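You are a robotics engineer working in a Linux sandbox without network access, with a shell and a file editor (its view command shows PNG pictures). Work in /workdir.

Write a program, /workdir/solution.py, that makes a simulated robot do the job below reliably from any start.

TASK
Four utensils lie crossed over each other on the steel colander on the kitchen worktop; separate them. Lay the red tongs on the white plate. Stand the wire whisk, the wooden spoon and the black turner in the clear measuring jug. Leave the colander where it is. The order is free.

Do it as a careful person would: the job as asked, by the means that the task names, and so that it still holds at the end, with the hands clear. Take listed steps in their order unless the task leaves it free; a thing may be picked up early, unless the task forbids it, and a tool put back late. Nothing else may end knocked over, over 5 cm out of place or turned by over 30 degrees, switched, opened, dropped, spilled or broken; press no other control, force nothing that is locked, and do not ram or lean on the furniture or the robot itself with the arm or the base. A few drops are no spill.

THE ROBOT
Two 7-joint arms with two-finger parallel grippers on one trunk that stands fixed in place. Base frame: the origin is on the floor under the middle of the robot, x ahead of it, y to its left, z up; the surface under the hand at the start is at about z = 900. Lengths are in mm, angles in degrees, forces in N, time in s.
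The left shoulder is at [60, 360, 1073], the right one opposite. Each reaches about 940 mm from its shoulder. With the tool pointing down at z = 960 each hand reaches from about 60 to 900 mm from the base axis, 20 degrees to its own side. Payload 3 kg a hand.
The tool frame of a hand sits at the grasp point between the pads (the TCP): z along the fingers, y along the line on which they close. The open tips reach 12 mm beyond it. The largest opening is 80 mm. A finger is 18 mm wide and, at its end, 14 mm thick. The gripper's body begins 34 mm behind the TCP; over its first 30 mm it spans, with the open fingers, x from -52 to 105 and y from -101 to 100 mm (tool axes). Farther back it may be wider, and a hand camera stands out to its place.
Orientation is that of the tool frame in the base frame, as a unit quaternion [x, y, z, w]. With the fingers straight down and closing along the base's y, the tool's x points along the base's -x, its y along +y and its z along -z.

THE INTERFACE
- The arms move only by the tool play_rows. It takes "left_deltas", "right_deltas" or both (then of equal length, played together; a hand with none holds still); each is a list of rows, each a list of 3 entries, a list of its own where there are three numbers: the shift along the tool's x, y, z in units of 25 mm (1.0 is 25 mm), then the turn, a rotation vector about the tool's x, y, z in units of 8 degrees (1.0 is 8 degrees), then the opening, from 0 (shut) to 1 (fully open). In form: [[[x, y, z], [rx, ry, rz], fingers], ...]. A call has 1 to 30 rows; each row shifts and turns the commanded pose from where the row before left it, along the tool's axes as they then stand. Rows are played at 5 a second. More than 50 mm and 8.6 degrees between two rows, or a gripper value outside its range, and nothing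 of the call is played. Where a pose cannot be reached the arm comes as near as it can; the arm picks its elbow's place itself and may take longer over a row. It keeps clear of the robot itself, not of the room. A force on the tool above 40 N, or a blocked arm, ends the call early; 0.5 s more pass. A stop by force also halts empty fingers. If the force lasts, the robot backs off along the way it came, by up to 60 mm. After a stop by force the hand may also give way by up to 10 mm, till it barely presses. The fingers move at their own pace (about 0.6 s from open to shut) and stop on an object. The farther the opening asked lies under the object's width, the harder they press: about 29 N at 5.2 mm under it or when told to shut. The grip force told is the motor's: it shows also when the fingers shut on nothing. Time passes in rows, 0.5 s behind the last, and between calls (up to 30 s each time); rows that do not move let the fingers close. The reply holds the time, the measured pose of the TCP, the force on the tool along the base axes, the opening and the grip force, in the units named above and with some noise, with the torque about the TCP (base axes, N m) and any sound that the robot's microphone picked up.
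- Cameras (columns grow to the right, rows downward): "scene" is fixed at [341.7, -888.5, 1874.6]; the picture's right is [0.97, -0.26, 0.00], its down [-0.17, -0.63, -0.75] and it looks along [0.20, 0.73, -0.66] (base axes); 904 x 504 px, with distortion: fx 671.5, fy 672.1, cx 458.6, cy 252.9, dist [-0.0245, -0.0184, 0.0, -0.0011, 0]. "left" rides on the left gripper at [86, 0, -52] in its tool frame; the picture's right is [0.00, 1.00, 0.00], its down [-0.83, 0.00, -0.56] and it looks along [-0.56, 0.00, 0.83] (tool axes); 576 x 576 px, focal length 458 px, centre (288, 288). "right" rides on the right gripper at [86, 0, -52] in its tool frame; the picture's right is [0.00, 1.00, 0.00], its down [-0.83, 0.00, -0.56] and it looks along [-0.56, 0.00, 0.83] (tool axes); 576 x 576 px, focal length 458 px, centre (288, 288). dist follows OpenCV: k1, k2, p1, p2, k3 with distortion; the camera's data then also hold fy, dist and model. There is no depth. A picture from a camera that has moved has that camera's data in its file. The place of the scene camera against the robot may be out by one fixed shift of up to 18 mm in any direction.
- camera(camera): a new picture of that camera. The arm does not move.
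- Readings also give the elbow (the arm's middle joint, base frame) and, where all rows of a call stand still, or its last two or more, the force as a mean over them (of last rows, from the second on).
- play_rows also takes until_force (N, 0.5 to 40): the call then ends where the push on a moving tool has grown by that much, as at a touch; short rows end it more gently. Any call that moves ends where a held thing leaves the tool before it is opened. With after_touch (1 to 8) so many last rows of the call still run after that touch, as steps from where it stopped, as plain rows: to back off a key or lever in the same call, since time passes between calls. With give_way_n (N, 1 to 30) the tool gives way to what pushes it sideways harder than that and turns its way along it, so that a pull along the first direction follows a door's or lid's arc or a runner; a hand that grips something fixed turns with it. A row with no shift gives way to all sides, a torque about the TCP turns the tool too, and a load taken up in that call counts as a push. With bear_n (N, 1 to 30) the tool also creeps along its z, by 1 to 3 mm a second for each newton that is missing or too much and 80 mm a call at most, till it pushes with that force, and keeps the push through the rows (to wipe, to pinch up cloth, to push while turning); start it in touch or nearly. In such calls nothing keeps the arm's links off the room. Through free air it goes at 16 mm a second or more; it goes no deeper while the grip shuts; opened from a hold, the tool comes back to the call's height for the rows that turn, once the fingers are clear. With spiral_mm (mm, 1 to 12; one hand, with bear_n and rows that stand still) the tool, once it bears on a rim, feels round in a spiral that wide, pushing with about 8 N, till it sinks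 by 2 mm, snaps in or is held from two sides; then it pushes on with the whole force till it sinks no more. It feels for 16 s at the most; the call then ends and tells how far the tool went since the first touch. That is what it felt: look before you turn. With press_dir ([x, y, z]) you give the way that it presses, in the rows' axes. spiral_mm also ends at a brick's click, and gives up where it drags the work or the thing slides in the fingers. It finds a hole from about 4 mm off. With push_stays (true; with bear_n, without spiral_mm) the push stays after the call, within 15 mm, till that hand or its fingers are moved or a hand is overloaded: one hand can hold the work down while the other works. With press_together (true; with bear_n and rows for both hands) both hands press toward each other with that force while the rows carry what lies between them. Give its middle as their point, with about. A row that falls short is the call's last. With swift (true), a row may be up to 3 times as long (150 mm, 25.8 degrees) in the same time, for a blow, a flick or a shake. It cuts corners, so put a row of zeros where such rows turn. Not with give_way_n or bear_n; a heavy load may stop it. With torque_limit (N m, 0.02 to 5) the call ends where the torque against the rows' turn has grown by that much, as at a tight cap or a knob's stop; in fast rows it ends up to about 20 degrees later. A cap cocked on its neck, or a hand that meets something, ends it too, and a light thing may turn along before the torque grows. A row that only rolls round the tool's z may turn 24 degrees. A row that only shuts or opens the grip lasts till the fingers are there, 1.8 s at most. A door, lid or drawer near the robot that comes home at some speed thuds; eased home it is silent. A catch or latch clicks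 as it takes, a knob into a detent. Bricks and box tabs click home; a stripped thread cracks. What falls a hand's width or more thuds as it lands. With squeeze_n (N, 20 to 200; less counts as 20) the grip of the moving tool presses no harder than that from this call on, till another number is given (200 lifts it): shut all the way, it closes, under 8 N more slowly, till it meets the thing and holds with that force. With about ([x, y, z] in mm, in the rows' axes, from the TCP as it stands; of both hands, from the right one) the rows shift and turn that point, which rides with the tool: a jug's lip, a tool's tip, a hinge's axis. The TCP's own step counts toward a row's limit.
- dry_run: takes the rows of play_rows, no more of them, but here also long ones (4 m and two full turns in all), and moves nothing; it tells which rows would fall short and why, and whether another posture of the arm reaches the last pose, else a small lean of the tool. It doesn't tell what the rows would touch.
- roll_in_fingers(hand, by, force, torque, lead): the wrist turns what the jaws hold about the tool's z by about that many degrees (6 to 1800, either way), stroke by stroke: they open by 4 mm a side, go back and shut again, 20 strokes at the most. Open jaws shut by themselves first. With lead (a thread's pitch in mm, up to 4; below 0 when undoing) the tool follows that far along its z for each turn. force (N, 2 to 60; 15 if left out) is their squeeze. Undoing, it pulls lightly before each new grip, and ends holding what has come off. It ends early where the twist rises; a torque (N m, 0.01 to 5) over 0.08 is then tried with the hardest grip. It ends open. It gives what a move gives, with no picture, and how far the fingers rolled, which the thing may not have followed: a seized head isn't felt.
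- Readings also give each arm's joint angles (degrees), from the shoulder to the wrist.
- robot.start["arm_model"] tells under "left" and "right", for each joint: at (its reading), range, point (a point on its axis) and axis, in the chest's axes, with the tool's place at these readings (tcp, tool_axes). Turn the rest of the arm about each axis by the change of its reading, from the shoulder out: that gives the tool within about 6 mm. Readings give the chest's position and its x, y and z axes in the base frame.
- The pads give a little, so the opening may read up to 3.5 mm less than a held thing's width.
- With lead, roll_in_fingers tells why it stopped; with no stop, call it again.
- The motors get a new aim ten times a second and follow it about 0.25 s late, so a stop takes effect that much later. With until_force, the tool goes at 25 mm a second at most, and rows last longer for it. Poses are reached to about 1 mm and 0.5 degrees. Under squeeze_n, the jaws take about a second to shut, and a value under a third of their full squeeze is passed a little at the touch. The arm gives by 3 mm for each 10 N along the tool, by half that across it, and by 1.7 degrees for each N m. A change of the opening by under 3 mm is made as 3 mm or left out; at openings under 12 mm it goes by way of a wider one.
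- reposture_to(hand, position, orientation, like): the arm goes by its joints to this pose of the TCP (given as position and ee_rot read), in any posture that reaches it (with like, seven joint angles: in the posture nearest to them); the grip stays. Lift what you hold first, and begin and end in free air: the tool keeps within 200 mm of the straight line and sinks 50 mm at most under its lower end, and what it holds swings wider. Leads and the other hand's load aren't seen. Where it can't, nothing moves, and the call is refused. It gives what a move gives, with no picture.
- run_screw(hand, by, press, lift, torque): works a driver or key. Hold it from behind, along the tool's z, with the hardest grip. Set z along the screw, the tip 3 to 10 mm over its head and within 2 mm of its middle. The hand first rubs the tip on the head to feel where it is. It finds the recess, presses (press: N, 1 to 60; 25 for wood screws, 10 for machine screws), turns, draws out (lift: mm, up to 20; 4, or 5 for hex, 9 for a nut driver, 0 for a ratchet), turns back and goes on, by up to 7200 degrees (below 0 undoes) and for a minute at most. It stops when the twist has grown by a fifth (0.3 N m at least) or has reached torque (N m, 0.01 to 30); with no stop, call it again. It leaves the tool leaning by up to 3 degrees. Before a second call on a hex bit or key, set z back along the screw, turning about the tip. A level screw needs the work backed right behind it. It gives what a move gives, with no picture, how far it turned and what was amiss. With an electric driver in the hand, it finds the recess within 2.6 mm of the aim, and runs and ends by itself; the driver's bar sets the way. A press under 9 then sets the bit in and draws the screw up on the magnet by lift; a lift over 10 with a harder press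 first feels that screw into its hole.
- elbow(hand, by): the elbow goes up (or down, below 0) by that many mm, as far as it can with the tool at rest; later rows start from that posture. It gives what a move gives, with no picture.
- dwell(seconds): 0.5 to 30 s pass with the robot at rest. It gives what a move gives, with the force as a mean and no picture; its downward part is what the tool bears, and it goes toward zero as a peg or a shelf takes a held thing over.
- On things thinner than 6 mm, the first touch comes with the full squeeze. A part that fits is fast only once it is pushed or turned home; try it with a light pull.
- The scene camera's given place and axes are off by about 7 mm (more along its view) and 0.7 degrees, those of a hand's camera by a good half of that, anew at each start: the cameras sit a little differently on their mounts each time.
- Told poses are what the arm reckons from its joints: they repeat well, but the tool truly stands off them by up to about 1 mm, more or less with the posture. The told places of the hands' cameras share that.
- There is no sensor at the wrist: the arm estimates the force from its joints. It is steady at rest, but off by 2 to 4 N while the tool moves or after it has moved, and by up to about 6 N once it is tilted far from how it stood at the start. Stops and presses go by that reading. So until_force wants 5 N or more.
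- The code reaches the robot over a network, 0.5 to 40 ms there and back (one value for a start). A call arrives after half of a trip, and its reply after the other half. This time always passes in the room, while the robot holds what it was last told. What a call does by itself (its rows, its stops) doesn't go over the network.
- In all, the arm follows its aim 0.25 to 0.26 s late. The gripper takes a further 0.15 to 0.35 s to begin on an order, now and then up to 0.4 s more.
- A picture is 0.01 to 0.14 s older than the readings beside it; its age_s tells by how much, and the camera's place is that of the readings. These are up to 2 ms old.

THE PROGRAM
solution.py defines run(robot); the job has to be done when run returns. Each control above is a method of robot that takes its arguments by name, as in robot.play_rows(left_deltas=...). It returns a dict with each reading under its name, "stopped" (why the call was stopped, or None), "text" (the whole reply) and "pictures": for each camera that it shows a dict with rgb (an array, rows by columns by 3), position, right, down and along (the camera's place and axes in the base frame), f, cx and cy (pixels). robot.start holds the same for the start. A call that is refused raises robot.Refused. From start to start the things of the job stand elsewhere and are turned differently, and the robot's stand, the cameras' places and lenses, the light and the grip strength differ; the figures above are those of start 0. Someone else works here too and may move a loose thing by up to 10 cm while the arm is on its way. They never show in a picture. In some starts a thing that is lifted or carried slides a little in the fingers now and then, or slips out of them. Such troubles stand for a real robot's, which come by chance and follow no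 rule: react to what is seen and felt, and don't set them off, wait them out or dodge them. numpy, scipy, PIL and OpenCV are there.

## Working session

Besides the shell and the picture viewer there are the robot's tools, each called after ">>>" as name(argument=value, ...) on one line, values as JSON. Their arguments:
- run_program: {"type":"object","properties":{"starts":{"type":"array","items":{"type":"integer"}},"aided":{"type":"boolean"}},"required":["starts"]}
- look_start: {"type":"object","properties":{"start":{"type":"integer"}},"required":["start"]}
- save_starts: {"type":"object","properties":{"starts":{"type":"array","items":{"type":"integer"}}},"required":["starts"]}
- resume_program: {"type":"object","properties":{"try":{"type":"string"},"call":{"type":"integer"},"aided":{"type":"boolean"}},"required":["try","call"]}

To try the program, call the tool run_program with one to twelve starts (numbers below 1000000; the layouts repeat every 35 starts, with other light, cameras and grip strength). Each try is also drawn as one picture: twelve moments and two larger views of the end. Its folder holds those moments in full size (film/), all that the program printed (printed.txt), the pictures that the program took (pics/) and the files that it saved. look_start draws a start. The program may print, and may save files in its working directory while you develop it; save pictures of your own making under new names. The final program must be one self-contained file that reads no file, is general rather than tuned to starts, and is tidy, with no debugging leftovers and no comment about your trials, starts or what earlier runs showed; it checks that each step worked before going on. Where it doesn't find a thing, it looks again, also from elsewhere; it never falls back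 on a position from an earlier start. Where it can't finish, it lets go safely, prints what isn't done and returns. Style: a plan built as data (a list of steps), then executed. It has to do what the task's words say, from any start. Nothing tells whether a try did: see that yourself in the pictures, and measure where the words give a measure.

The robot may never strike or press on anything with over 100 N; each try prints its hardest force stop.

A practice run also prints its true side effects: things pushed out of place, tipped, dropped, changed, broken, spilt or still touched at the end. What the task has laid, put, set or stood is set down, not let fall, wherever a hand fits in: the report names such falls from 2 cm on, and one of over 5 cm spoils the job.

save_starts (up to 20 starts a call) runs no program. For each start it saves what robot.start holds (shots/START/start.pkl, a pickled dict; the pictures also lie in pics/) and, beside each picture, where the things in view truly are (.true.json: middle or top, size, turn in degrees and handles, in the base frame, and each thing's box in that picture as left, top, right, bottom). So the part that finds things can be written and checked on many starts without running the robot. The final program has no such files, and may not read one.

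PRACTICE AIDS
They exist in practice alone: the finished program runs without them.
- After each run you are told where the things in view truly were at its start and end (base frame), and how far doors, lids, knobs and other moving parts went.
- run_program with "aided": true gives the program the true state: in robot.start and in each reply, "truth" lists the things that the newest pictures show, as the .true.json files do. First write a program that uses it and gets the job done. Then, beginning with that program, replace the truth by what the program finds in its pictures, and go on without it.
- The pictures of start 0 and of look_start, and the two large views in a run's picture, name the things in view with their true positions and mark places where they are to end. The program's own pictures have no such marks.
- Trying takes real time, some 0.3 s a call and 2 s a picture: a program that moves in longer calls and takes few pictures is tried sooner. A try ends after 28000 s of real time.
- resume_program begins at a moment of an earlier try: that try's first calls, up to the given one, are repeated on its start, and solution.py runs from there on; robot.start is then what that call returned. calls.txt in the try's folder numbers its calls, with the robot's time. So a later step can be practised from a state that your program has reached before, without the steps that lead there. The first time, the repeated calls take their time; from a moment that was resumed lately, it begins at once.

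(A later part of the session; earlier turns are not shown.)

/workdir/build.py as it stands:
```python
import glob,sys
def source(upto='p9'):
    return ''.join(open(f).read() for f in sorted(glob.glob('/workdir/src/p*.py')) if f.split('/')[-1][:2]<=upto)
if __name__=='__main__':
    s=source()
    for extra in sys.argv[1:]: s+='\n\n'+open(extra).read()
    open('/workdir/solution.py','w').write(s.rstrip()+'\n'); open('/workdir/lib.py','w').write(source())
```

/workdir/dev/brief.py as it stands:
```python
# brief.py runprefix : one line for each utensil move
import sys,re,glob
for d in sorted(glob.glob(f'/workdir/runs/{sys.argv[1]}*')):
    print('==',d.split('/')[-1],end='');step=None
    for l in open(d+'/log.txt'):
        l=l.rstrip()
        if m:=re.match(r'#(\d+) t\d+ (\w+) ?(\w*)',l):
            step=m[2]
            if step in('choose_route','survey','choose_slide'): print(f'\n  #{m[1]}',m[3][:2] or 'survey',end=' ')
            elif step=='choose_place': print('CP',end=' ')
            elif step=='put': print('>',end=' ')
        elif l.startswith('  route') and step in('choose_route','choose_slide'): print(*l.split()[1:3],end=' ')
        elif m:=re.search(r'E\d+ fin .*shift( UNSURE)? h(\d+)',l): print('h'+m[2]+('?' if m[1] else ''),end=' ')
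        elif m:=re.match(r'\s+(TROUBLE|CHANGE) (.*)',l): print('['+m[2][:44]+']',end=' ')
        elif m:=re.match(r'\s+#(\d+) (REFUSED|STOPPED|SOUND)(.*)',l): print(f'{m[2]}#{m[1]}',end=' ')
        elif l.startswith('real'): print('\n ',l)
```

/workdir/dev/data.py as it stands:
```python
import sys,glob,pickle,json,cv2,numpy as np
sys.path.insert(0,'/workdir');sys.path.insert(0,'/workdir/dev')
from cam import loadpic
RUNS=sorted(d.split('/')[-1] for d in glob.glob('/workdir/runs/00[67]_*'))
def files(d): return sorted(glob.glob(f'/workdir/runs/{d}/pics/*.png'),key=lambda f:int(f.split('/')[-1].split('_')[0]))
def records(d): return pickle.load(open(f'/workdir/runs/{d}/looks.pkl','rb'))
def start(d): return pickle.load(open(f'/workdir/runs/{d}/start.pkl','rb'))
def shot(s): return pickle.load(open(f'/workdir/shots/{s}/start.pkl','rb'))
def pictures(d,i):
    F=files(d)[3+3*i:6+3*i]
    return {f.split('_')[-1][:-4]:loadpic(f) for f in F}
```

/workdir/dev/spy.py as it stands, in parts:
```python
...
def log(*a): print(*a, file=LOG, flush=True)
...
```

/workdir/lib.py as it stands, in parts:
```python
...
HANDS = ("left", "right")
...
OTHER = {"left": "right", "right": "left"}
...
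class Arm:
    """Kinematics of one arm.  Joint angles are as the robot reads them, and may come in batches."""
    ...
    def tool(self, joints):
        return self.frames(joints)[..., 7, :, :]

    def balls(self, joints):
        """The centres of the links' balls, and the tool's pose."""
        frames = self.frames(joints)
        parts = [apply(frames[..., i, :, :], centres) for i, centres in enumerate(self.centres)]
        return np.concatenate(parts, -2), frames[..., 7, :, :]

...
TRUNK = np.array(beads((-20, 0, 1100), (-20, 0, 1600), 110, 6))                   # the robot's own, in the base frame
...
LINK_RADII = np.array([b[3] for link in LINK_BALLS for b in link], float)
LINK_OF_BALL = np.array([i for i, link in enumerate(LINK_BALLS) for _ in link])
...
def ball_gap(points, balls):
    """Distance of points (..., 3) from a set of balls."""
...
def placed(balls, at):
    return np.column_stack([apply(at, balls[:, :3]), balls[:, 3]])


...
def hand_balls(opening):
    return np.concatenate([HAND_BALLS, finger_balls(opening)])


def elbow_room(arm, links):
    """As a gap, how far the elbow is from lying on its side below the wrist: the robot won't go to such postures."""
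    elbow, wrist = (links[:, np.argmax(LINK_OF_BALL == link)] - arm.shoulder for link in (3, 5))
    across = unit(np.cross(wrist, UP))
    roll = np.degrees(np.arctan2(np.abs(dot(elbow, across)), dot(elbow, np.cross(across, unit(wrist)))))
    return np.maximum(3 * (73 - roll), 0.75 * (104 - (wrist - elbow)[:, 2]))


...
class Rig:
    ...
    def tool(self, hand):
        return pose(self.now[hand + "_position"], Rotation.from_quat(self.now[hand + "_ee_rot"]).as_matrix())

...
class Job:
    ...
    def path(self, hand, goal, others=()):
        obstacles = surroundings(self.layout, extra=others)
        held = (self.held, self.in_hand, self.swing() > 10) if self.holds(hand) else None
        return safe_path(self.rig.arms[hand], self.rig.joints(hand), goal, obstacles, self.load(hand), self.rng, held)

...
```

>>> run_program(starts=[1048,1023,1025,1026,1029,1030,1031,1035], aided=true)

```text
start 1048: the program ran to its end; ended at 716 s after 298 calls; force stops 0; side effects: none; picture: runs/033_start1048/film.png
truly, at the start (base frame, mm): tongs middle [746.0, -23.0, 1048.0], turned -105.0 degrees; dinner plate middle [717.0, 316.0, 912.0], turned -50.0 degrees; whisk middle [837.0, -50.0, 1049.0], turned -107.0 degrees; measuring jug middle [460.0, -62.0, 972.0], turned 87.0 degrees; wooden spoon middle [756.0, -82.0, 1032.0], turned -15.0 degrees; turner middle [780.0, 4.0, 1032.0], turned -15.0 degrees; colander middle [769.0, -34.0, 962.0], turned -15.0 degrees; microwave timer dial middle [644.0, -38.0, 1500.0], turned to 0.0 degrees (shut 0.0, open 300.0); microwave door middle [672.0, 186.0, 1542.0], turned to 0.0 degrees (shut 0.0, open 100.0)
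truly, at the end (base frame, mm): tongs middle [736.0, 316.0, 939.0], turned -39.0 degrees; dinner plate middle [717.0, 316.0, 912.0], turned -50.0 degrees; whisk middle [551.0, -88.0, 1027.0], turned -106.0 degrees; measuring jug middle [544.0, -39.0, 972.0], turned 87.0 degrees; wooden spoon middle [542.0, -13.0, 1030.0], turned 74.0 degrees; turner middle [505.0, -90.0, 1047.0], turned -107.0 degrees; colander middle [769.0, -34.0, 962.0], turned -15.0 degrees; microwave door middle [672.0, 186.0, 1542.0], turned to 0.0 degrees (shut 0.0, open 100.0); microwave timer dial middle [644.0, -38.0, 1500.0], turned to 0.0 degrees (shut 0.0, open 300.0)
truly, parts that move: microwave timer dial turns from 0 (shut) to 300 (open) degrees: 0 at the start, 0 to 0 on the way, 0 at the end; microwave door turns from 0 (shut) to 100 (open) degrees: 0 at the start, 0 to 0 on the way, 0 at the end; top kitchen drawer slides from 0 (shut) to 410 (open) mm: 0 at the start, 0 to 0 on the way, 0 at the end; front left hob knob turns from 0 (shut) to 240 (open) degrees: 0 at the start, 0 to 0 on the way, 0 at the end; back left hob knob turns from 0 (shut) to 240 (open) degrees: 0 at the start, 0 to 0 on the way, 0 at the end; hood light switch turns from -7 (shut) to 7 (open) degrees: 7 at the start, 7 to 7 on the way, 7 at the end; hood fan slider slides from 0 (shut) to 60 (open) mm: 0 at the start, 0 to 0 on the way, 0 at the end; oven function knob turns from 0 (shut) to 120 (open) degrees: 0 at the start, 0 to 0 on the way, 0 at the end
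Trouble in put: the left arm cannot make way.
All four utensils are in place.

start 1023: the program ran to its end; ended at 468 s after 240 calls; force stops 0; side effects: none; picture: runs/033_start1023/film.png
truly, at the start (base frame, mm): tongs middle [785.0, -85.0, 1048.0], turned -90.0 degrees; dinner plate middle [850.0, 177.0, 912.0], turned 0.0 degrees; whisk middle [899.0, -87.0, 1044.0], turned -79.0 degrees; measuring jug middle [674.0, -265.0, 972.0], turned -90.0 degrees; wooden spoon middle [810.0, -139.0, 1032.0], turned 0.0 degrees; turner middle [811.0, -50.0, 1032.0], turned 0.0 degrees; colander middle [810.0, -90.0, 962.0], turned 0.0 degrees; microwave timer dial middle [844.0, -188.0, 1500.0], turned to 0.0 degrees (shut 0.0, open 300.0); microwave power dial middle [844.0, -188.0, 1590.0], turned to 180.0 degrees (shut 0.0, open 180.0)
truly, at the end (base frame, mm): tongs middle [859.0, 190.0, 939.0], turned 11.0 degrees; dinner plate middle [850.0, 177.0, 912.0], turned 0.0 degrees; whisk middle [670.0, -279.0, 1029.0], turned -79.0 degrees; measuring jug middle [674.0, -264.0, 972.0], turned -90.0 degrees; wooden spoon middle [647.0, -284.0, 1033.0], turned -97.0 degrees; turner middle [701.0, -300.0, 1042.0], turned -82.0 degrees; colander middle [810.0, -90.0, 962.0], turned 0.0 degrees; hood light switch middle [875.0, -380.0, 1395.0], turned to 7.0 degrees (shut -7.0, open 7.0); microwave timer dial middle [844.0, -188.0, 1500.0], turned to 0.0 degrees (shut 0.0, open 300.0); front left hob knob middle [573.0, -385.0, 815.0], turned to 0.0 degrees (shut 0.0, open 240.0); back left hob knob middle [573.0, -440.0, 815.0], turned to 0.0 degrees (shut 0.0, open 240.0); oven function knob middle [572.0, -508.0, 818.0], turned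 to 0.0 degrees (shut 0.0, open 120.0)
truly, parts that move: microwave timer dial turns from 0 (shut) to 300 (open) degrees: 0 at the start, 0 to 0 on the way, 0 at the end; microwave power dial turns from 0 (shut) to 180 (open) degrees: 180 at the start, 180 to 180 on the way, 180 at the end; front left hob knob turns from 0 (shut) to 240 (open) degrees: 0 at the start, 0 to 0 on the way, 0 at the end; back left hob knob turns from 0 (shut) to 240 (open) degrees: 0 at the start, 0 to 0 on the way, 0 at the end; oven function knob turns from 0 (shut) to 120 (open) degrees: 0 at the start, 0 to 0 on the way, 0 at the end; microwave door turns from 0 (shut) to 100 (open) degrees: 0 at the start, 0 to 0 on the way, 0 at the end; top kitchen drawer slides from 0 (shut) to 410 (open) mm: 0 at the start, 0 to 0 on the way, 0 at the end; middle kitchen drawer slides from 0 (shut) to 410 (open) mm: 0 at the start, 0 to 0 on the way, 0 at the end
All four utensils are in place.

start 1025: the program ran to its end; ended at 416 s after 211 calls; force stops 0; side effects: none; picture: runs/033_start1025/film.png
truly, at the start (base frame, mm): tongs middle [785.0, -85.0, 1048.0], turned -90.0 degrees; dinner plate middle [735.0, 173.0, 912.0], turned 97.0 degrees; whisk middle [899.0, -87.0, 1044.0], turned -79.0 degrees; measuring jug middle [674.0, -265.0, 972.0], turned -90.0 degrees; wooden spoon middle [810.0, -140.0, 1032.0], turned 0.0 degrees; turner middle [811.0, -51.0, 1032.0], turned 0.0 degrees; colander middle [810.0, -90.0, 962.0], turned 0.0 degrees; microwave door middle [872.0, 36.0, 1542.0], turned to 0.0 degrees (shut 0.0, open 100.0); microwave timer dial middle [844.0, -189.0, 1500.0], turned to 0.0 degrees (shut 0.0, open 300.0)
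truly, at the end (base frame, mm): tongs middle [731.0, 154.0, 939.0], turned -150.0 degrees; dinner plate middle [735.0, 173.0, 912.0], turned 97.0 degrees; whisk middle [666.0, -279.0, 1030.0], turned -102.0 degrees; measuring jug middle [674.0, -265.0, 972.0], turned -90.0 degrees; wooden spoon middle [671.0, -204.0, 1027.0], turned 78.0 degrees; turner middle [660.0, -194.0, 1046.0], turned 75.0 degrees; colander middle [810.0, -90.0, 962.0], turned 0.0 degrees; microwave door middle [872.0, 36.0, 1542.0], turned to 0.0 degrees (shut 0.0, open 100.0); microwave timer dial middle [844.0, -189.0, 1500.0], turned to 0.0 degrees (shut 0.0, open 300.0); front left hob knob middle [573.0, -385.0, 815.0], turned to 0.0 degrees (shut 0.0, open 240.0)
truly, parts that move: microwave door turns from 0 (shut) to 100 (open) degrees: 0 at the start, 0 to 0 on the way, 0 at the end; microwave timer dial turns from 0 (shut) to 300 (open) degrees: 0 at the start, 0 to 0 on the way, 0 at the end; front left hob knob turns from 0 (shut) to 240 (open) degrees: 0 at the start, 0 to 0 on the way, 0 at the end; back left hob knob turns from 0 (shut) to 240 (open) degrees: 0 at the start, 0 to 0 on the way, 0 at the end; oven function knob turns from 0 (shut) to 120 (open) degrees: 0 at the start, 0 to 0 on the way, 0 at the end; top kitchen drawer slides from 0 (shut) to 410 (open) mm: 0 at the start, 0 to 0 on the way, 0 at the end; fridge door turns from 0 (shut) to 82 (open) degrees: 0 at the start, 0 to 0 on the way, 0 at the end; middle kitchen drawer slides from 0 (shut) to 410 (open) mm: 0 at the start, 0 to 0 on the way, 0 at the end
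All four utensils are in place.

start 1026: the program ran to its end; ended at 530 s after 250 calls; force stops 0; side effects: none; picture: runs/033_start1026/film.png
truly, at the start (base frame, mm): tongs middle [683.0, -34.0, 1052.0], turned -90.0 degrees; dinner plate middle [655.0, 220.0, 912.0], turned -94.0 degrees; whisk middle [847.0, -15.0, 1050.0], turned -64.0 degrees; measuring jug middle [585.0, -212.0, 972.0], turned -163.0 degrees; wooden spoon middle [710.0, -88.0, 1032.0], turned 0.0 degrees; turner middle [711.0, -1.0, 1032.0], turned 0.0 degrees; colander middle [710.0, -40.0, 962.0], turned 0.0 degrees; microwave timer dial middle [744.0, -139.0, 1500.0], turned to 0.0 degrees (shut 0.0, open 300.0); microwave door middle [772.0, 86.0, 1542.0], turned to 0.0 degrees (shut 0.0, open 100.0)
truly, at the end (base frame, mm): tongs middle [671.0, 221.0, 939.0], turned -40.0 degrees; dinner plate middle [655.0, 220.0, 912.0], turned -94.0 degrees; whisk middle [613.0, -229.0, 1033.0], turned -74.0 degrees; measuring jug middle [585.0, -212.0, 972.0], turned -163.0 degrees; wooden spoon middle [578.0, -247.0, 1035.0], turned -84.0 degrees; turner middle [650.0, -238.0, 1045.0], turned -56.0 degrees; colander middle [710.0, -40.0, 962.0], turned 0.0 degrees; microwave timer dial middle [744.0, -139.0, 1500.0], turned to 0.0 degrees (shut 0.0, open 300.0); microwave door middle [772.0, 86.0, 1542.0], turned to 0.0 degrees (shut 0.0, open 100.0)
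truly, parts that move: microwave timer dial turns from 0 (shut) to 300 (open) degrees: 0 at the start, 0 to 0 on the way, 0 at the end; microwave door turns from 0 (shut) to 100 (open) degrees: 0 at the start, 0 to 0 on the way, 0 at the end; front left hob knob turns from 0 (shut) to 240 (open) degrees: 0 at the start, 0 to 0 on the way, 0 at the end; back left hob knob turns from 0 (shut) to 240 (open) degrees: 0 at the start, 0 to 0 on the way, 0 at the end; oven function knob turns from 0 (shut) to 120 (open) degrees: 0 at the start, 0 to 0 on the way, 0 at the end; top kitchen drawer slides from 0 (shut) to 410 (open) mm: 0 at the start, 0 to 0 on the way, 0 at the end; middle kitchen drawer slides from 0 (shut) to 410 (open) mm: 0 at the start, 0 to 0 on the way, 0 at the end; hood light switch turns from -7 (shut) to 7 (open) degrees: 7 at the start, 7 to 7 on the way, 7 at the end
All four utensils are in place.

start 1029: the program ran to its end; ended at 499 s after 234 calls; force stops 0; side effects: none; picture: runs/033_start1029/film.png
truly, at the start (base frame, mm): tongs middle [685.0, -85.0, 1048.0], turned -90.0 degrees; dinner plate middle [630.0, 145.0, 912.0], turned -90.0 degrees; whisk middle [799.0, -87.0, 1044.0], turned -79.0 degrees; measuring jug middle [569.0, -271.0, 972.0], turned -168.0 degrees; wooden spoon middle [710.0, -140.0, 1032.0], turned 0.0 degrees; turner middle [711.0, -51.0, 1032.0], turned 0.0 degrees; colander middle [710.0, -90.0, 962.0], turned 0.0 degrees; hood light switch middle [775.0, -380.0, 1395.0], turned to 7.0 degrees (shut -7.0, open 7.0); microwave timer dial middle [744.0, -189.0, 1500.0], turned to 0.0 degrees (shut 0.0, open 300.0); hood fan slider middle [775.0, -630.0, 1390.0], slid to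 0.0 (shut 0.0, open 60.0); microwave door middle [772.0, 36.0, 1542.0], turned to 0.0 degrees (shut 0.0, open 100.0)
truly, at the end (base frame, mm): tongs middle [643.0, 155.0, 939.0], turned -20.0 degrees; dinner plate middle [630.0, 145.0, 912.0], turned -90.0 degrees; whisk middle [605.0, -283.0, 1032.0], turned -22.0 degrees; measuring jug middle [568.0, -271.0, 972.0], turned -168.0 degrees; wooden spoon middle [633.0, -253.0, 1032.0], turned -15.0 degrees; turner middle [531.0, -243.0, 1041.0], turned 136.0 degrees; colander middle [710.0, -90.0, 962.0], turned 0.0 degrees; hood light switch middle [775.0, -380.0, 1395.0], turned to 7.0 degrees (shut -7.0, open 7.0); back left hob knob middle [473.0, -440.0, 815.0], turned to 0.0 degrees (shut 0.0, open 240.0); front left hob knob middle [473.0, -385.0, 815.0], turned to 0.0 degrees (shut 0.0, open 240.0); oven function knob middle [472.0, -508.0, 818.0], turned to 0.0 degrees (shut 0.0, open 120.0); hood fan slider middle [775.0, -630.0, 1390.0], slid to 0.0 (shut 0.0, open 60.0); oven temperature knob middle [472.0, -638.0, 818.0], turned to 0.0 degrees (shut 0.0, open 250.0)
truly, parts that move: hood light switch turns from -7 (shut) to 7 (open) degrees: 7 at the start, 7 to 7 on the way, 7 at the end; microwave timer dial turns from 0 (shut) to 300 (open) degrees: 0 at the start, 0 to 0 on the way, 0 at the end; hood fan slider slides from 0 (shut) to 60 (open) mm: 0 at the start, 0 to 0 on the way, 0 at the end; microwave door turns from 0 (shut) to 100 (open) degrees: 0 at the start, 0 to 0 on the way, 0 at the end; front left hob knob turns from 0 (shut) to 240 (open) degrees: 0 at the start, 0 to 0 on the way, 0 at the end; back left hob knob turns from 0 (shut) to 240 (open) degrees: 0 at the start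, 0 to 0 on the way, 0 at the end; oven function knob turns from 0 (shut) to 120 (open) degrees: 0 at the start, 0 to 0 on the way, 0 at the end; top kitchen drawer slides from 0 (shut) to 410 (open) mm: 0 at the start, 0 to 0 on the way, 0 at the end
Trouble in lift: the whisk slipped out of the fingers.
All four utensils are in place.

start 1030: the program ran to its end; ended at 412 s after 206 calls; force stops 0; side effects: none; picture: runs/033_start1030/film.png
truly, at the start (base frame, mm): tongs middle [783.0, -84.0, 1052.0], turned -90.0 degrees; dinner plate middle [730.0, 145.0, 912.0], turned -90.0 degrees; whisk middle [900.0, -85.0, 1043.0], turned -80.0 degrees; measuring jug middle [746.0, -270.0, 972.0], turned -7.0 degrees; wooden spoon middle [810.0, -139.0, 1032.0], turned 0.0 degrees; turner middle [811.0, -50.0, 1032.0], turned 0.0 degrees; colander middle [810.0, -90.0, 962.0], turned 0.0 degrees; hood light switch middle [875.0, -380.0, 1395.0], turned to 7.0 degrees (shut -7.0, open 7.0)
truly, at the end (base frame, mm): tongs middle [723.0, 127.0, 939.0], turned -160.0 degrees; dinner plate middle [730.0, 145.0, 912.0], turned -90.0 degrees; whisk middle [750.0, -290.0, 1031.0], turned -54.0 degrees; measuring jug middle [745.0, -270.0, 972.0], turned -8.0 degrees; wooden spoon middle [740.0, -305.0, 1030.0], turned -69.0 degrees; turner middle [710.0, -215.0, 1045.0], turned 86.0 degrees; colander middle [810.0, -90.0, 962.0], turned 0.0 degrees; hood light switch middle [875.0, -380.0, 1395.0], turned to 7.0 degrees (shut -7.0, open 7.0); front left hob knob middle [573.0, -385.0, 815.0], turned to 0.0 degrees (shut 0.0, open 240.0); back left hob knob middle [573.0, -440.0, 815.0], turned to 0.0 degrees (shut 0.0, open 240.0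); oven function knob middle [572.0, -508.0, 818.0], turned to 0.0 degrees (shut 0.0, open 120.0)
truly, parts that move: hood light switch turns from -7 (shut) to 7 (open) degrees: 7 at the start, 7 to 7 on the way, 7 at the end; front left hob knob turns from 0 (shut) to 240 (open) degrees: 0 at the start, 0 to 0 on the way, 0 at the end; back left hob knob turns from 0 (shut) to 240 (open) degrees: 0 at the start, 0 to 0 on the way, 0 at the end; oven function knob turns from 0 (shut) to 120 (open) degrees: 0 at the start, 0 to 0 on the way, 0 at the end; top kitchen drawer slides from 0 (shut) to 410 (open) mm: 0 at the start, 0 to 0 on the way, 0 at the end; microwave timer dial turns from 0 (shut) to 300 (open) degrees: 0 at the start, 0 to 0 on the way, 0 at the end; microwave door turns from 0 (shut) to 100 (open) degrees: 0 at the start, 0 to 0 on the way, 0 at the end; fridge door turns from 0 (shut) to 82 (open) degrees: 0 at the start, 0 to 0 on the way, 0 at the end
All four utensils are in place.

start 1031: the program ran to its end; ended at 445 s after 213 calls; force stops 0; side effects: none; picture: runs/033_start1031/film.png
truly, at the start (base frame, mm): tongs middle [783.0, -84.0, 1051.0], turned -90.0 degrees; dinner plate middle [730.0, 145.0, 912.0], turned -90.0 degrees; whisk middle [902.0, -83.0, 1043.0], turned -78.0 degrees; measuring jug middle [724.0, -271.0, 972.0], turned 167.0 degrees; wooden spoon middle [810.0, -139.0, 1032.0], turned 0.0 degrees; turner middle [811.0, -51.0, 1032.0], turned 0.0 degrees; colander middle [810.0, -90.0, 962.0], turned 0.0 degrees
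truly, at the end (base frame, mm): tongs middle [734.0, 127.0, 939.0], turned -130.0 degrees; dinner plate middle [730.0, 145.0, 912.0], turned -90.0 degrees; whisk middle [737.0, -305.0, 1029.0], turned -65.0 degrees; measuring jug middle [726.0, -269.0, 972.0], turned 165.0 degrees; wooden spoon middle [713.0, -313.0, 1041.0], turned -96.0 degrees; turner middle [800.0, -300.0, 1042.0], turned -49.0 degrees; colander middle [810.0, -90.0, 962.0], turned 0.0 degrees; hood light switch middle [875.0, -380.0, 1395.0], turned to 7.0 degrees (shut -7.0, open 7.0); microwave timer dial middle [844.0, -189.0, 1500.0], turned to 0.0 degrees (shut 0.0, open 300.0); back left hob knob middle [573.0, -440.0, 815.0], turned to 0.0 degrees (shut 0.0, open 240.0); front left hob knob middle [573.0, -385.0, 815.0], turned to 0.0 degrees (shut 0.0, open 240.0); oven function knob middle [572.0, -508.0, 818.0], turned to 0.0 degrees (shut 0.0, open 120.0)
truly, parts that move: front left hob knob turns from 0 (shut) to 240 (open) degrees: 0 at the start, 0 to 0 on the way, 0 at the end; back left hob knob turns from 0 (shut) to 240 (open) degrees: 0 at the start, 0 to 0 on the way, 0 at the end; oven function knob turns from 0 (shut) to 120 (open) degrees: 0 at the start, 0 to 0 on the way, 0 at the end; top kitchen drawer slides from 0 (shut) to 410 (open) mm: 0 at the start, 0 to 0 on the way, 0 at the end; microwave door turns from 0 (shut) to 100 (open) degrees: 0 at the start, 0 to 0 on the way, 0 at the end; middle kitchen drawer slides from 0 (shut) to 410 (open) mm: 0 at the start, 0 to 0 on the way, 0 at the end; fridge door turns from 0 (shut) to 82 (open) degrees: 0 at the start, 0 to 0 on the way, 0 at the end; microwave timer dial turns from 0 (shut) to 300 (open) degrees: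 0 at the start, 0 to 0 on the way, 0 at the end
All four utensils are in place.

start 1035: the program ran to its end; ended at 591 s after 250 calls; force stops 0; side effects: none; picture: runs/033_start1035/film.png
truly, at the start (base frame, mm): tongs middle [735.0, -135.0, 1048.0], turned -90.0 degrees; dinner plate middle [739.0, 112.0, 912.0], turned -88.0 degrees; whisk middle [861.0, -128.0, 1047.0], turned -70.0 degrees; measuring jug middle [807.0, -323.0, 972.0], turned 4.0 degrees; wooden spoon middle [760.0, -189.0, 1032.0], turned 0.0 degrees; turner middle [761.0, -100.0, 1032.0], turned 0.0 degrees; colander middle [760.0, -140.0, 962.0], turned 0.0 degrees; hood light switch middle [825.0, -430.0, 1395.0], turned to 7.0 degrees (shut -7.0, open 7.0)
truly, at the end (base frame, mm): tongs middle [737.0, 96.0, 939.0], turned -140.0 degrees; dinner plate middle [739.0, 112.0, 912.0], turned -88.0 degrees; whisk middle [782.0, -358.0, 1029.0], turned -118.0 degrees; measuring jug middle [807.0, -323.0, 972.0], turned 4.0 degrees; wooden spoon middle [831.0, -314.0, 1031.0], turned -3.0 degrees; turner middle [841.0, -298.0, 1048.0], turned -3.0 degrees; colander middle [760.0, -140.0, 962.0], turned 0.0 degrees; hood light switch middle [825.0, -430.0, 1395.0], turned to 7.0 degrees (shut -7.0, open 7.0); microwave timer dial middle [794.0, -238.0, 1500.0], turned to 0.0 degrees (shut 0.0, open 300.0); microwave door middle [822.0, -14.0, 1542.0], turned to 0.0 degrees (shut 0.0, open 100.0)
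truly, parts that move: hood light switch turns from -7 (shut) to 7 (open) degrees: 7 at the start, 7 to 7 on the way, 7 at the end; front left hob knob turns from 0 (shut) to 240 (open) degrees: 0 at the start, 0 to 0 on the way, 0 at the end; back left hob knob turns from 0 (shut) to 240 (open) degrees: 0 at the start, 0 to 0 on the way, 0 at the end; oven function knob turns from 0 (shut) to 120 (open) degrees: 0 at the start, 0 to 0 on the way, 0 at the end; microwave door turns from 0 (shut) to 100 (open) degrees: 0 at the start, 0 to 0 on the way, 0 at the end; top kitchen drawer slides from 0 (shut) to 410 (open) mm: 0 at the start, 0 to 0 on the way, 0 at the end; fridge door turns from 0 (shut) to 82 (open) degrees: 0 at the start, 0 to 0 on the way, 0 at the end; middle kitchen drawer slides from 0 (shut) to 410 (open) mm: 0 at the start, 0 to 0 on the way, 0 at the end
Trouble in inspect: the whisk is no longer where it was.
All four utensils are in place.
```

```bash
cd /workdir && python3 build.py && python3 dev/brief.py 033; grep -n "moved" runs/033_start1048/log.txt | cut -c1-200 | head -30
```

```text
== 033_start1023
  #3 survey 
  #12 to l75p20r0:0.5 plate h16 > h15 h15 
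  #57 wh r215p0r30:1.9 jug h7? h5? h1 > CP h1? h1? CP h1 h1 h1 h2 h1 h2 
  #140 sp r181p10r10:0.1 jug h1 > h1 h1 h2 
  #188 tu r201p10r20:1.2 jug h2? h3? > h1 h1 h2 
  real 1713 cpu 278
== 033_start1025
  #3 survey 
  #12 to r175p-10r0:0.3 plate h14 > h15 h18 
  #60 wh r250p0r30:2.6 jug h6 > h3? h1? h2 h3 
  #111 sp r201p10r10:0.5 jug h1 > h1 h3 h2 
  #159 tu r181p10r10:1.5 jug h3 > h1 h3 h2 
  real 1477 cpu 248
== 033_start1026
  #3 survey 
  #11 to l155p0r0:0.1 plate h18? h17? h16 > h17 h16 
  #62 wh r240p-10r50:2.7 jug h19? h1? h1 > CP h5? h2? CP h1 h5 h4 h2 h6 h1 
  #149 sp r181p0r30:0.3 jug h1 > h3 h3 h4 
  #197 tu l201p10r10:0.6 jug h3 > REFUSED#221 h3 h2 h4 
  real 1807 cpu 321
== 033_start1029
  #3 survey 
  #11 to l155p0r0:0.1 plate h16 > h16 h16 
  #54 wh r215p0r30:1.5 jug STOPPED#71 [the whisk slipped out of the fingers] 
  #76 survey 
  #86 wh r240p0r30:2.2 jug h6 > h2 h2 h2 
  #131 sp r181p-10r10:0.9 jug h1 > h3 h3 h1 
  #183 tu r181p10r-10:0.3 jug h3 > h1 h4 h2 
  real 1750 cpu 337
== 033_start1030
  #3 survey 
  #11 to r155p-10r0:0.1 plate h17 > h17 h16 
  #57 wh r230p0r30:2.6 jug h4 > h2 h1 h2 
  #109 sp r201p10r10:0.7 jug h2 > h3 h2 h2 
  #155 tu r181p10r10:0.4 jug h4 > h3 h2 h3 
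  real 1495 cpu 243
== 033_start1031
  #3 survey 
  #11 to r155p-10r0:0.1 plate h16 > h15 h16 
  #59 wh r215p0r30:1.9 jug h5 > h3 h2 h2 
  #107 sp r201p10r10:0.6 jug h3 > h2 h2 h1 
  #156 tu r201p10r20:1.2 jug h3? h2? > h2 h1 h3 
  real 1631 cpu 278
== 033_start1035
  #3 survey 
  #11 to r155p-10r0:0.1 plate h14 > h15 h15 
  #59 wh r240p10r30:2.3 jug h6? h2? h5 > CP h3? h2? h2 CP h2 h2 h3 
  #140 sp r201p0r20:3.1 jug h2 > h3 h3 h3 [the whisk is no longer where it was] 
  #192 survey 
  #202 tu r201p10r10:0.7 jug h2 > h2 h2 h4 
  real 1987 cpu 408
== 033_start1048
  #3 survey 
  #16 to l155p-30r10:0.5 plate h17 > h14 h14 
  #68 wh r215p-10r40:5.8 jug h6? h3? > CP REFUSED#99 h1? h0? CP [the left arm cannot make way] CP > REFUSED#130 h7 h6 h7 
  #171 survey 
  #180 sp r181p0r20:0.1 jug h2 > h2 h3 h1 
  #237 tu r181p10r20:1.1 jug h2 > h2 h2 h3 
  real 2481 cpu 574
11:  #34 t90 play_rows moved tongs [746.0, -23.0, 1048.0] -> [730.0, -18.0, 1049.0] z [1018.0, 1079.0] yaw -112.0 tcp [ 731.  -21. 1048.] [ 817. -249. 1169.]
12:  #34 t90 play_rows moved spoon [756.0, -82.0, 1032.0] -> [753.0, -82.0, 1032.0] z [1024.0, 1041.0] yaw -15.0 tcp [ 731.  -21. 1048.] [ 817. -249. 1169.]
23:  #60 t127 play_rows moved tongs [723.0, 301.0, 942.0] -> [736.0, 316.0, 939.0] z [924.0, 954.0] yaw -39.0 tcp [725. 301. 942.] [ 431. -208. 1139.]
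30:  #76 t176 reposture_to moved jug [460.0, -62.0, 972.0] -> [544.0, -39.0, 972.0] z [900.0, 1045.0] yaw 87.0 tcp [ 633.   79. 1198.] [ 540. -205. 1021.]
43:  #99 REFUSED it found no way there; nothing moved left [  3. -59.  10. 127.  39.  93.  -4.] [  7. -34.   7. 125.  69.  82.  12.] [-19.  34.  50.  87. -63.  47. -29.]
58:  #130 REFUSED it found no way there; nothing moved left [  49.  -22.   54.   62.  -52.   63. -146.] [  54.  -16.   80.   61.  -78.   67. -164.] [-16.   7.  62.  91. -45. 118. -69.]
65:  #159 t417 play_rows moved whisk [560.0, -82.0, 1035.0] -> [555.0, -85.0, 1028.0] z [888.0, 1169.0] yaw -101.0 tcp [ 424.  197. 1301.] [ 549. -116. 1106.]
66:  #160 t419 play_rows moved whisk [555.0, -85.0, 1028.0] -> [550.0, -88.0, 1027.0] z [887.0, 1166.0] yaw -105.0 tcp [ 424.  197. 1301.] [ 522. -101. 1146.]
80:  #194 t493 play_rows moved spoon [753.0, -82.0, 1032.0] -> [751.0, -79.0, 1032.0] z [1024.0, 1041.0] yaw -15.0 tcp [ 656.   87. 1244.] [ 781.  -89. 1033.]
93:  #227 t553 play_rows moved spoon [531.0, -5.0, 1047.0] -> [542.0, -12.0, 1030.0] z [891.0, 1169.0] yaw 73.0 tcp [ 493.  -38. 1494.] [ 533.    5. 1075.]
114:  #288 t703 play_rows moved turner [500.0, -83.0, 1061.0] -> [505.0, -90.0, 1047.0] z [888.0, 1206.0] yaw -107.0 tcp [ 478.  151. 1344.] [ 494.  -84. 1077.]
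```

```bash
cd /workdir && sed -n 24,72p runs/033_start1048/log.txt | cut -c1-260; grep -n -B6 -A8 "no longer" runs/033_start1035/log.txt | cut -c1-260
```

```text
    E10 fol v3 t4 co e4,-1 q46/0.8|pl e7,0 q45/0.8>45/0.8|ju e1,0 q45/1.3|sp e4,3 q60/1.1|tu e4,7 q65/1.2|to e5,7 q49/1.2|wh e7,17 q33/1.1>35/1.1
#64 t129 inspect tongs
    E11 fol v3 t4 co e5,-1 q48/0.9|pl e3,0 q65/1.5|ju e1,-0 q46/1.3|sp e4,2 q60/1.1|tu e4,7 q64/1.2|to e7,8 q28/1.6|wh e8,17 q33/1.1>33/1.1
#68 t136 choose_route whisk
  route r215p-10r40:5.8 jug 1.9 cpu 23 [ 14. -25. 160.]
#68 t136 approach whisk
  #76 t176 reposture_to moved jug [460.0, -62.0, 972.0] -> [544.0, -39.0, 972.0] z [900.0, 1045.0] yaw 87.0 tcp [ 633.   79. 1198.] [ 540. -205. 1021.]
    E12 fol v3 t5 co e5,-1 q54/0.7|pl e3,0 q54/0.2>55/0.2|ju? e88,-0 q-2/0.4>46/0.3|sp e2,1 q79/0.8|tu e3,3 m5 q66/1.2|to e7,8 q15/0.2>46/0.2|wh e7,17 q58/1.5
#85 t184 grip whisk
#88 t193 lift whisk
  #89 t195 inhand whisk [-152.   -3.   45.  -73.   -5.   29.] w 52.9
    E13 fin v3 t1 wh e9,16 q58/0.8|shift UNSURE h6 [ 4. -2. 21. -2.  2. -6.]
    E14 fin v4 t1 wh e5,23 q61/1.8|shift UNSURE h3 [ 4. -3. 27. -1.  1.  2.]
    E15 fol v4 t4 co e3,2 q56/1.3|pl e3,0 q54/0.2>57/0.2|ju? e88,-0 q-9/0.5>42/0.3|sp e3,4 q69/1.6|tu e4,3 q56/1.5|to e7,8 m12 q57/0.2
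  width 52.9 of 52
#96 t200 put whisk
#96 t200 choose_place whisk
  route r215p-10r40:5.8 jug 1.8 cpu 10 [ 14. -25. 160.]
  #97 t217 inhand whisk [-151.   -3.   52.  -71.   -6.   31.] w 52.9
  #99 REFUSED it found no way there; nothing moved left [  3. -59.  10. 127.  39.  93.  -4.] [  7. -34.   7. 125.  69.  82.  12.] [-19.  34.  50.  87. -63.  47. -29.]
  #102 t230 inhand whisk [-145.   -5.   67.  -68.   -7.   40.] w 52.9
  #103 t231 inhand whisk [-135.   -7.   86.  -63.   -7.   48.] w 52.9
  #106 t236 inhand whisk [-132.   -8.   89.  -60.   -8.   50.] w 52.9
    E16 fin v3 t1 wh e5,20 q59/1.5|shift UNSURE h1 [ 25.  -8.  58. -12.   3. -24.]
    E17 fin v4 t1 wh e5,20 q54/2.2|shift UNSURE h0 [ 25.  -9.  58. -12.   3. -23.]
    E18 fol v4 t5 co e2,1 q45/1.2|pl e3,0 q39/0.4>39/0.4|ju e1,-0 m88 q-2/2.1>43/1.9|sp e3,3 q51/1.6|tu e3,2 q56/1.5|to e7,8 q45/0.4
#122 t283 choose_place whisk
  route r215p-10r40:5.8 jug 2.0 cpu 14 [ -0. -28. 160.]
  TROUBLE the left arm cannot make way
#122 t283 find_vessels
    E19 upd v3 t2 co e2,1 q37/0.7|pl e3,0 q42/0.3>39/0.4|ju e1,-2 q45/1.4
#125 t283 choose_place whisk
  route r215p-10r40:5.8 jug 2.0 cpu 14 [ -0. -28. 160.]
#125 t283 put whisk
  #130 REFUSED it found no way there; nothing moved left [  49.  -22.   54.   62.  -52.   63. -146.] [  54.  -16.   80.   61.  -78.   67. -164.] [-16.   7.  62.  91. -45. 118. -69.]
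    E20 fin v3 t1 wh e11,19 q57/1.0|shift h7 [ 3.  4.  7. -1. -2. -0.]
    E21 fol v3 t3 co e2,-1 q52/1.3|pl e3,0 q44/0.1|ju e1,0 q42/1.3|sp e1,1 q68/2.0|tu e3,3 q48/1.5|to e7,8 q62/0.4
    E22 fin v3 t1 wh e11,20 q60/1.0|shift h6 [ 0. -1. -1.  0.  1. -0.]
    E23 fol v3 t3 co e2,-1 q54/1.2|pl e3,0 q52/0.3>60/0.3|ju e1,0 q41/1.2|sp e2,1 q71/1.8|tu e4,3 q52/1.5|to e7,8 q37/0.1
    E24 fin v3 t1 wh e12,21 q58/0.9|shift h7 [-0.  1.  1. -1.  0.  1.]
    E25 fol v3 t3 co e3,-0 q55/1.3|pl e3,0 q38/0.2>53/0.2|ju e1,1 q37/1.0|sp e2,1 q72/1.6|tu e4,4 q45/1.2|to e7,8 q55/0.4
  #159 t417 play_rows moved whisk [560.0, -82.0, 1035.0] -> [555.0, -85.0, 1028.0] z [888.0, 1169.0] yaw -101.0 tcp [ 424.  197. 1301.] [ 549. -116. 1106.]
  #160 t419 play_rows moved whisk [555.0, -85.0, 1028.0] -> [550.0, -88.0, 1027.0] z [887.0, 1166.0] yaw -105.0 tcp [ 424.  197. 1301.] [ 522. -101. 1146.]
    E26 fol v3 t5 co e3,-1 q53/1.4|pl e3,0 q44/0.2>47/0.3|ju e2,-2 q37/1.8|sp e2,1 q69/1.9|tu e3,3 q47/1.3|to e7,8 q56/0.4|wh e18,33 m30 q18/2.0>22/2.3
#163 t419 inspect whisk
    E27 fol v3 t5 co e1,-0 q56/1.5|pl e5,0 q61/0.9|ju e3,-2 q41/1.8|sp e2,1 q68/2.0|tu e4,3 q57/1.9|to e6,8 q54/1.2|wh e9,51 m35 q28/1.6>20/2.3
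#168 t427 find_vessels
    E28 upd v3 t2 co e1,1 q57/1.5|pl e5,0 q59/1.0>59/0.9|ju e3,-2 q41/1.9
#171 t427 survey
79-    E38 fin v3 t1 sp e4,1 q43/0.8|shift h3 [ 1. -1.  2.  1. -0. -0.]
80-    E39 fol v3 t4 co e1,0 q52/0.7|pl e2,0 q32/0.1|ju e5,-1 q27/0.8|tu e4,6 q69/0.8|to e3,6 q19/0.0|wh e42,46 m32 q19/0.5>15/0.9
81-  #179 t424 play_rows moved spoon [830.0, -300.0, 1039.0] -> [830.0, -311.0, 1031.0] z [895.0, 1168.0] yaw -2.0 tcp [ 526.   11. 1334.] [ 854. -298. 1086.]
82-    E40 fol v3 t7 co e1,-0 q55/0.8|pl? e2,0 q0/0.0|ju e4,-1 q25/0.9>24/1.0|sp e2,2 m49 q50/1.1>51/1.1|tu e4,6 q71/0.9|to? e3,6 q0/0.0|wh! e42,46 q7/1.2>2/1.4
83-#183 t426 inspect spoon
84-    E41 fol v3 t7 co e2,-0 q49/1.6|pl? e2,0 q24/0.3>37/0.3|ju e3,-1 q33/1.6|sp e3,2 q48/1.5|tu e4,6 q67/1.8|to? e3,6 q8/0.3>-4/0.5|wh! e42,46 q11/1.7>16/2.1
85:  TROUBLE the whisk is no longer where it was
86-#189 t438 find_vessels
87-    E42 upd v3 t2 co e2,0 q48/1.6|pl? e2,0 q23/0.3>26/0.3|ju e3,-1 q33/1.6
88-#192 t438 survey
89-    E43 upd v7 t13 co e2,0 q51/4.6|pl e1,0 q61/1.3>59/1.3|ju e2,-1 q30/4.2|sp e3,2 q51/4.3|tu e3,4 q67/5.0>16/5.1|to e7,9 m4 q36/1.5|wh e42,46 q26/3.7>33/3.0
90-    E44 adj v7 t22 co e2,0 q|pl e1,0 q|ju e2,-0 q|sp e4,1 q|tu e3,4 q|to e7,9 q|wh e26,34 m16 q
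91-#202 t458 choose_route turner
92-  route r201p10r10:0.7 jug 6.6 cpu 4 [ 13.   0. 160.]
93-#202 t458 approach turner
```

```bash
cd /workdir && export OMP_NUM_THREADS=1 && cat > /tmp/ref.py <<'EOF'
import sys,re;sys.path.insert(0,'/workdir/dev')
from st import *
S=shot(0);A={h:Arm(h,S) for h in HANDS}
def body(h,q):
    l,t=A[h].balls(q);return np.concatenate([np.column_stack([l,LINK_RADII]),placed(hand_balls(60),t)])
names=[f'L{i}' for i in LINK_OF_BALL]+['H']*100
for f in sorted(glob.glob('/workdir/runs/0[23]*/log.txt')):
    for l in open(f):
        if 'REFUSED' in l:
            v=re.findall(r'\[([^\]]*)\]',l)
            if len(v)<3: print(l);continue
            like,L,R=[np.array(x.split(),float) for x in v[-3:]];h='left' if ' left ' in l else 'right';q0,o=(L,R) if h=='left' else (R,L)
            ob=body(OTHER[h],o);row=[]
            for q in (q0,(q0+like)/2,like):
                b=body(h,q);g=ball_gap(b[:,:3],ob)-b[:,3];t=(ball_gap(b[:,:3],TRUNK)-b[:,3])[4:];lk,T=A[h].balls(q[None])
                own=(ball_gap(b[len(LINK_RADII)-14:,:3],b[:8])-b[len(LINK_RADII)-14:,3]).min()
                row.append(f'oth {g.min():4.0f}{names[g.argmin()]:3} tr {t.min():4.0f}{names[4+t.argmin()]:3} own {own:3.0f} el {elbow_room(A[h],lk)[0]:3.0f}')
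            print(f.split('/')[-2][:3],f.split('/')[-2].split('start')[1],l.split()[0],h[0],like,'tcp',A[h].tool(like)[:3,3].round(),*row,sep=' | ')
EOF
python3 /tmp/ref.py
```

```text
020 | 109 | #109 | l | [  28.  -72.  -79.  168. -119.  -25. -130.] | tcp | [ 359.  386. 1181.] | oth  219H   tr   88L1  own  74 el  70 | oth  177H   tr   82L1  own  32 el 105 | oth  139H   tr   76L1  own  -9 el 137
020 | 134 | #155 | l | [-65. -21.  74.  81.  80.  89.  34.] | tcp | [ 502.  -64. 1465.] | oth   88L0  tr   61L2  own 147 el  99 | oth   88L0  tr   58L2  own 139 el 115 | oth   88L0  tr   55L2  own 128 el 128
020 | 134 | #156 | l | [-63. -20.  71.  81.  74.  90.  32.] | tcp | [ 508.  -39. 1459.] | oth   88L0  tr   61L2  own 147 el  99 | oth   88L0  tr   61L2  own 139 el 118 | oth   88L0  tr   61L2  own 128 el 132
020 | 68 | #109 | l | [ 28. -76.  -5. 156.  36.  64.  11.] | tcp | [ 266.  180. 1296.] | oth   92L3  tr   81L5  own  90 el 164 | oth   79L2  tr   80L2  own  78 el 157 | oth   78L3  tr   83L1  own  82 el 156
020 | 68 | #173 | l | [ 29. -85.   9. 148.  22.  73.  26.] | tcp | [ 179.  168. 1340.] | oth   71L1  tr   94L3  own  98 el 209 | oth   93L1  tr   73L1  own  88 el 153 | oth  101L4  tr   64H   own  82 el -57
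020 | 72 | #168 | l | [-84. -18. 110.  72.  73.  66.  76.] | tcp | [ 513. -175. 1464.] | oth   69L1  tr   57L2  own 146 el 143 | oth   71L1  tr   54L2  own 140 el 146 | oth   74L1  tr   55L2  own 133 el 150
020 | 73 | #36 | l | [  12.  -61.    6.  143.  -18.   51. -109.] | tcp | [ 394.  277. 1363.] | oth   74L3  tr   98H   own  99 el 217 | oth  103L3  tr  111H   own  96 el 206 | oth   73L1  tr  115L4  own  80 el 179
022 | 62 | #195 | l | [ 57.  44. -24.  37.  19.  68.   5.] | tcp | [ 621. -244. 1274.] | oth   73L1  tr   81L2  own 134 el 151 | oth   74L1  tr   82L2  own 134 el 152 | oth   74L1  tr   82L2  own 134 el 153
025 | 64 | #684 | r | [  46.   -7.  -13.  124. -122.   83.  -47.] | tcp | [ 632. -193. 1330.] | oth   49L5  tr   85L3  own  91 el 163 | oth   51L5  tr   80L5  own  76 el 196 | oth   56L5  tr  112L5  own  99 el 213
033 | 1026 | #221 | l | [ 53.  37. -20.  59.  55.  56.   1.] | tcp | [ 637. -240. 1228.] | oth   87L0  tr   85L2  own 124 el 166 | oth   87L0  tr   88L2  own 126 el 172 | oth   87L0  tr   92L2  own 128 el 179
033 | 1048 | #99 | l | [  3. -59.  10. 127.  39.  93.  -4.] | tcp | [ 264.  148. 1378.] | oth   80L3  tr   98L5  own  94 el 200 | oth   75L2  tr   79L5  own  95 el 177 | oth   92L3  tr   89L4  own  92 el 119
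033 | 1048 | #130 | l | [  49.  -22.   54.   62.  -52.   63. -146.] | tcp | [-120.  -42. 1764.] | oth   84L4  tr   80L5  own 147 el 131 | oth   84L5  tr   92L5  own 149 el 110 | oth   89L5  tr   44H   own 150 el  90
```

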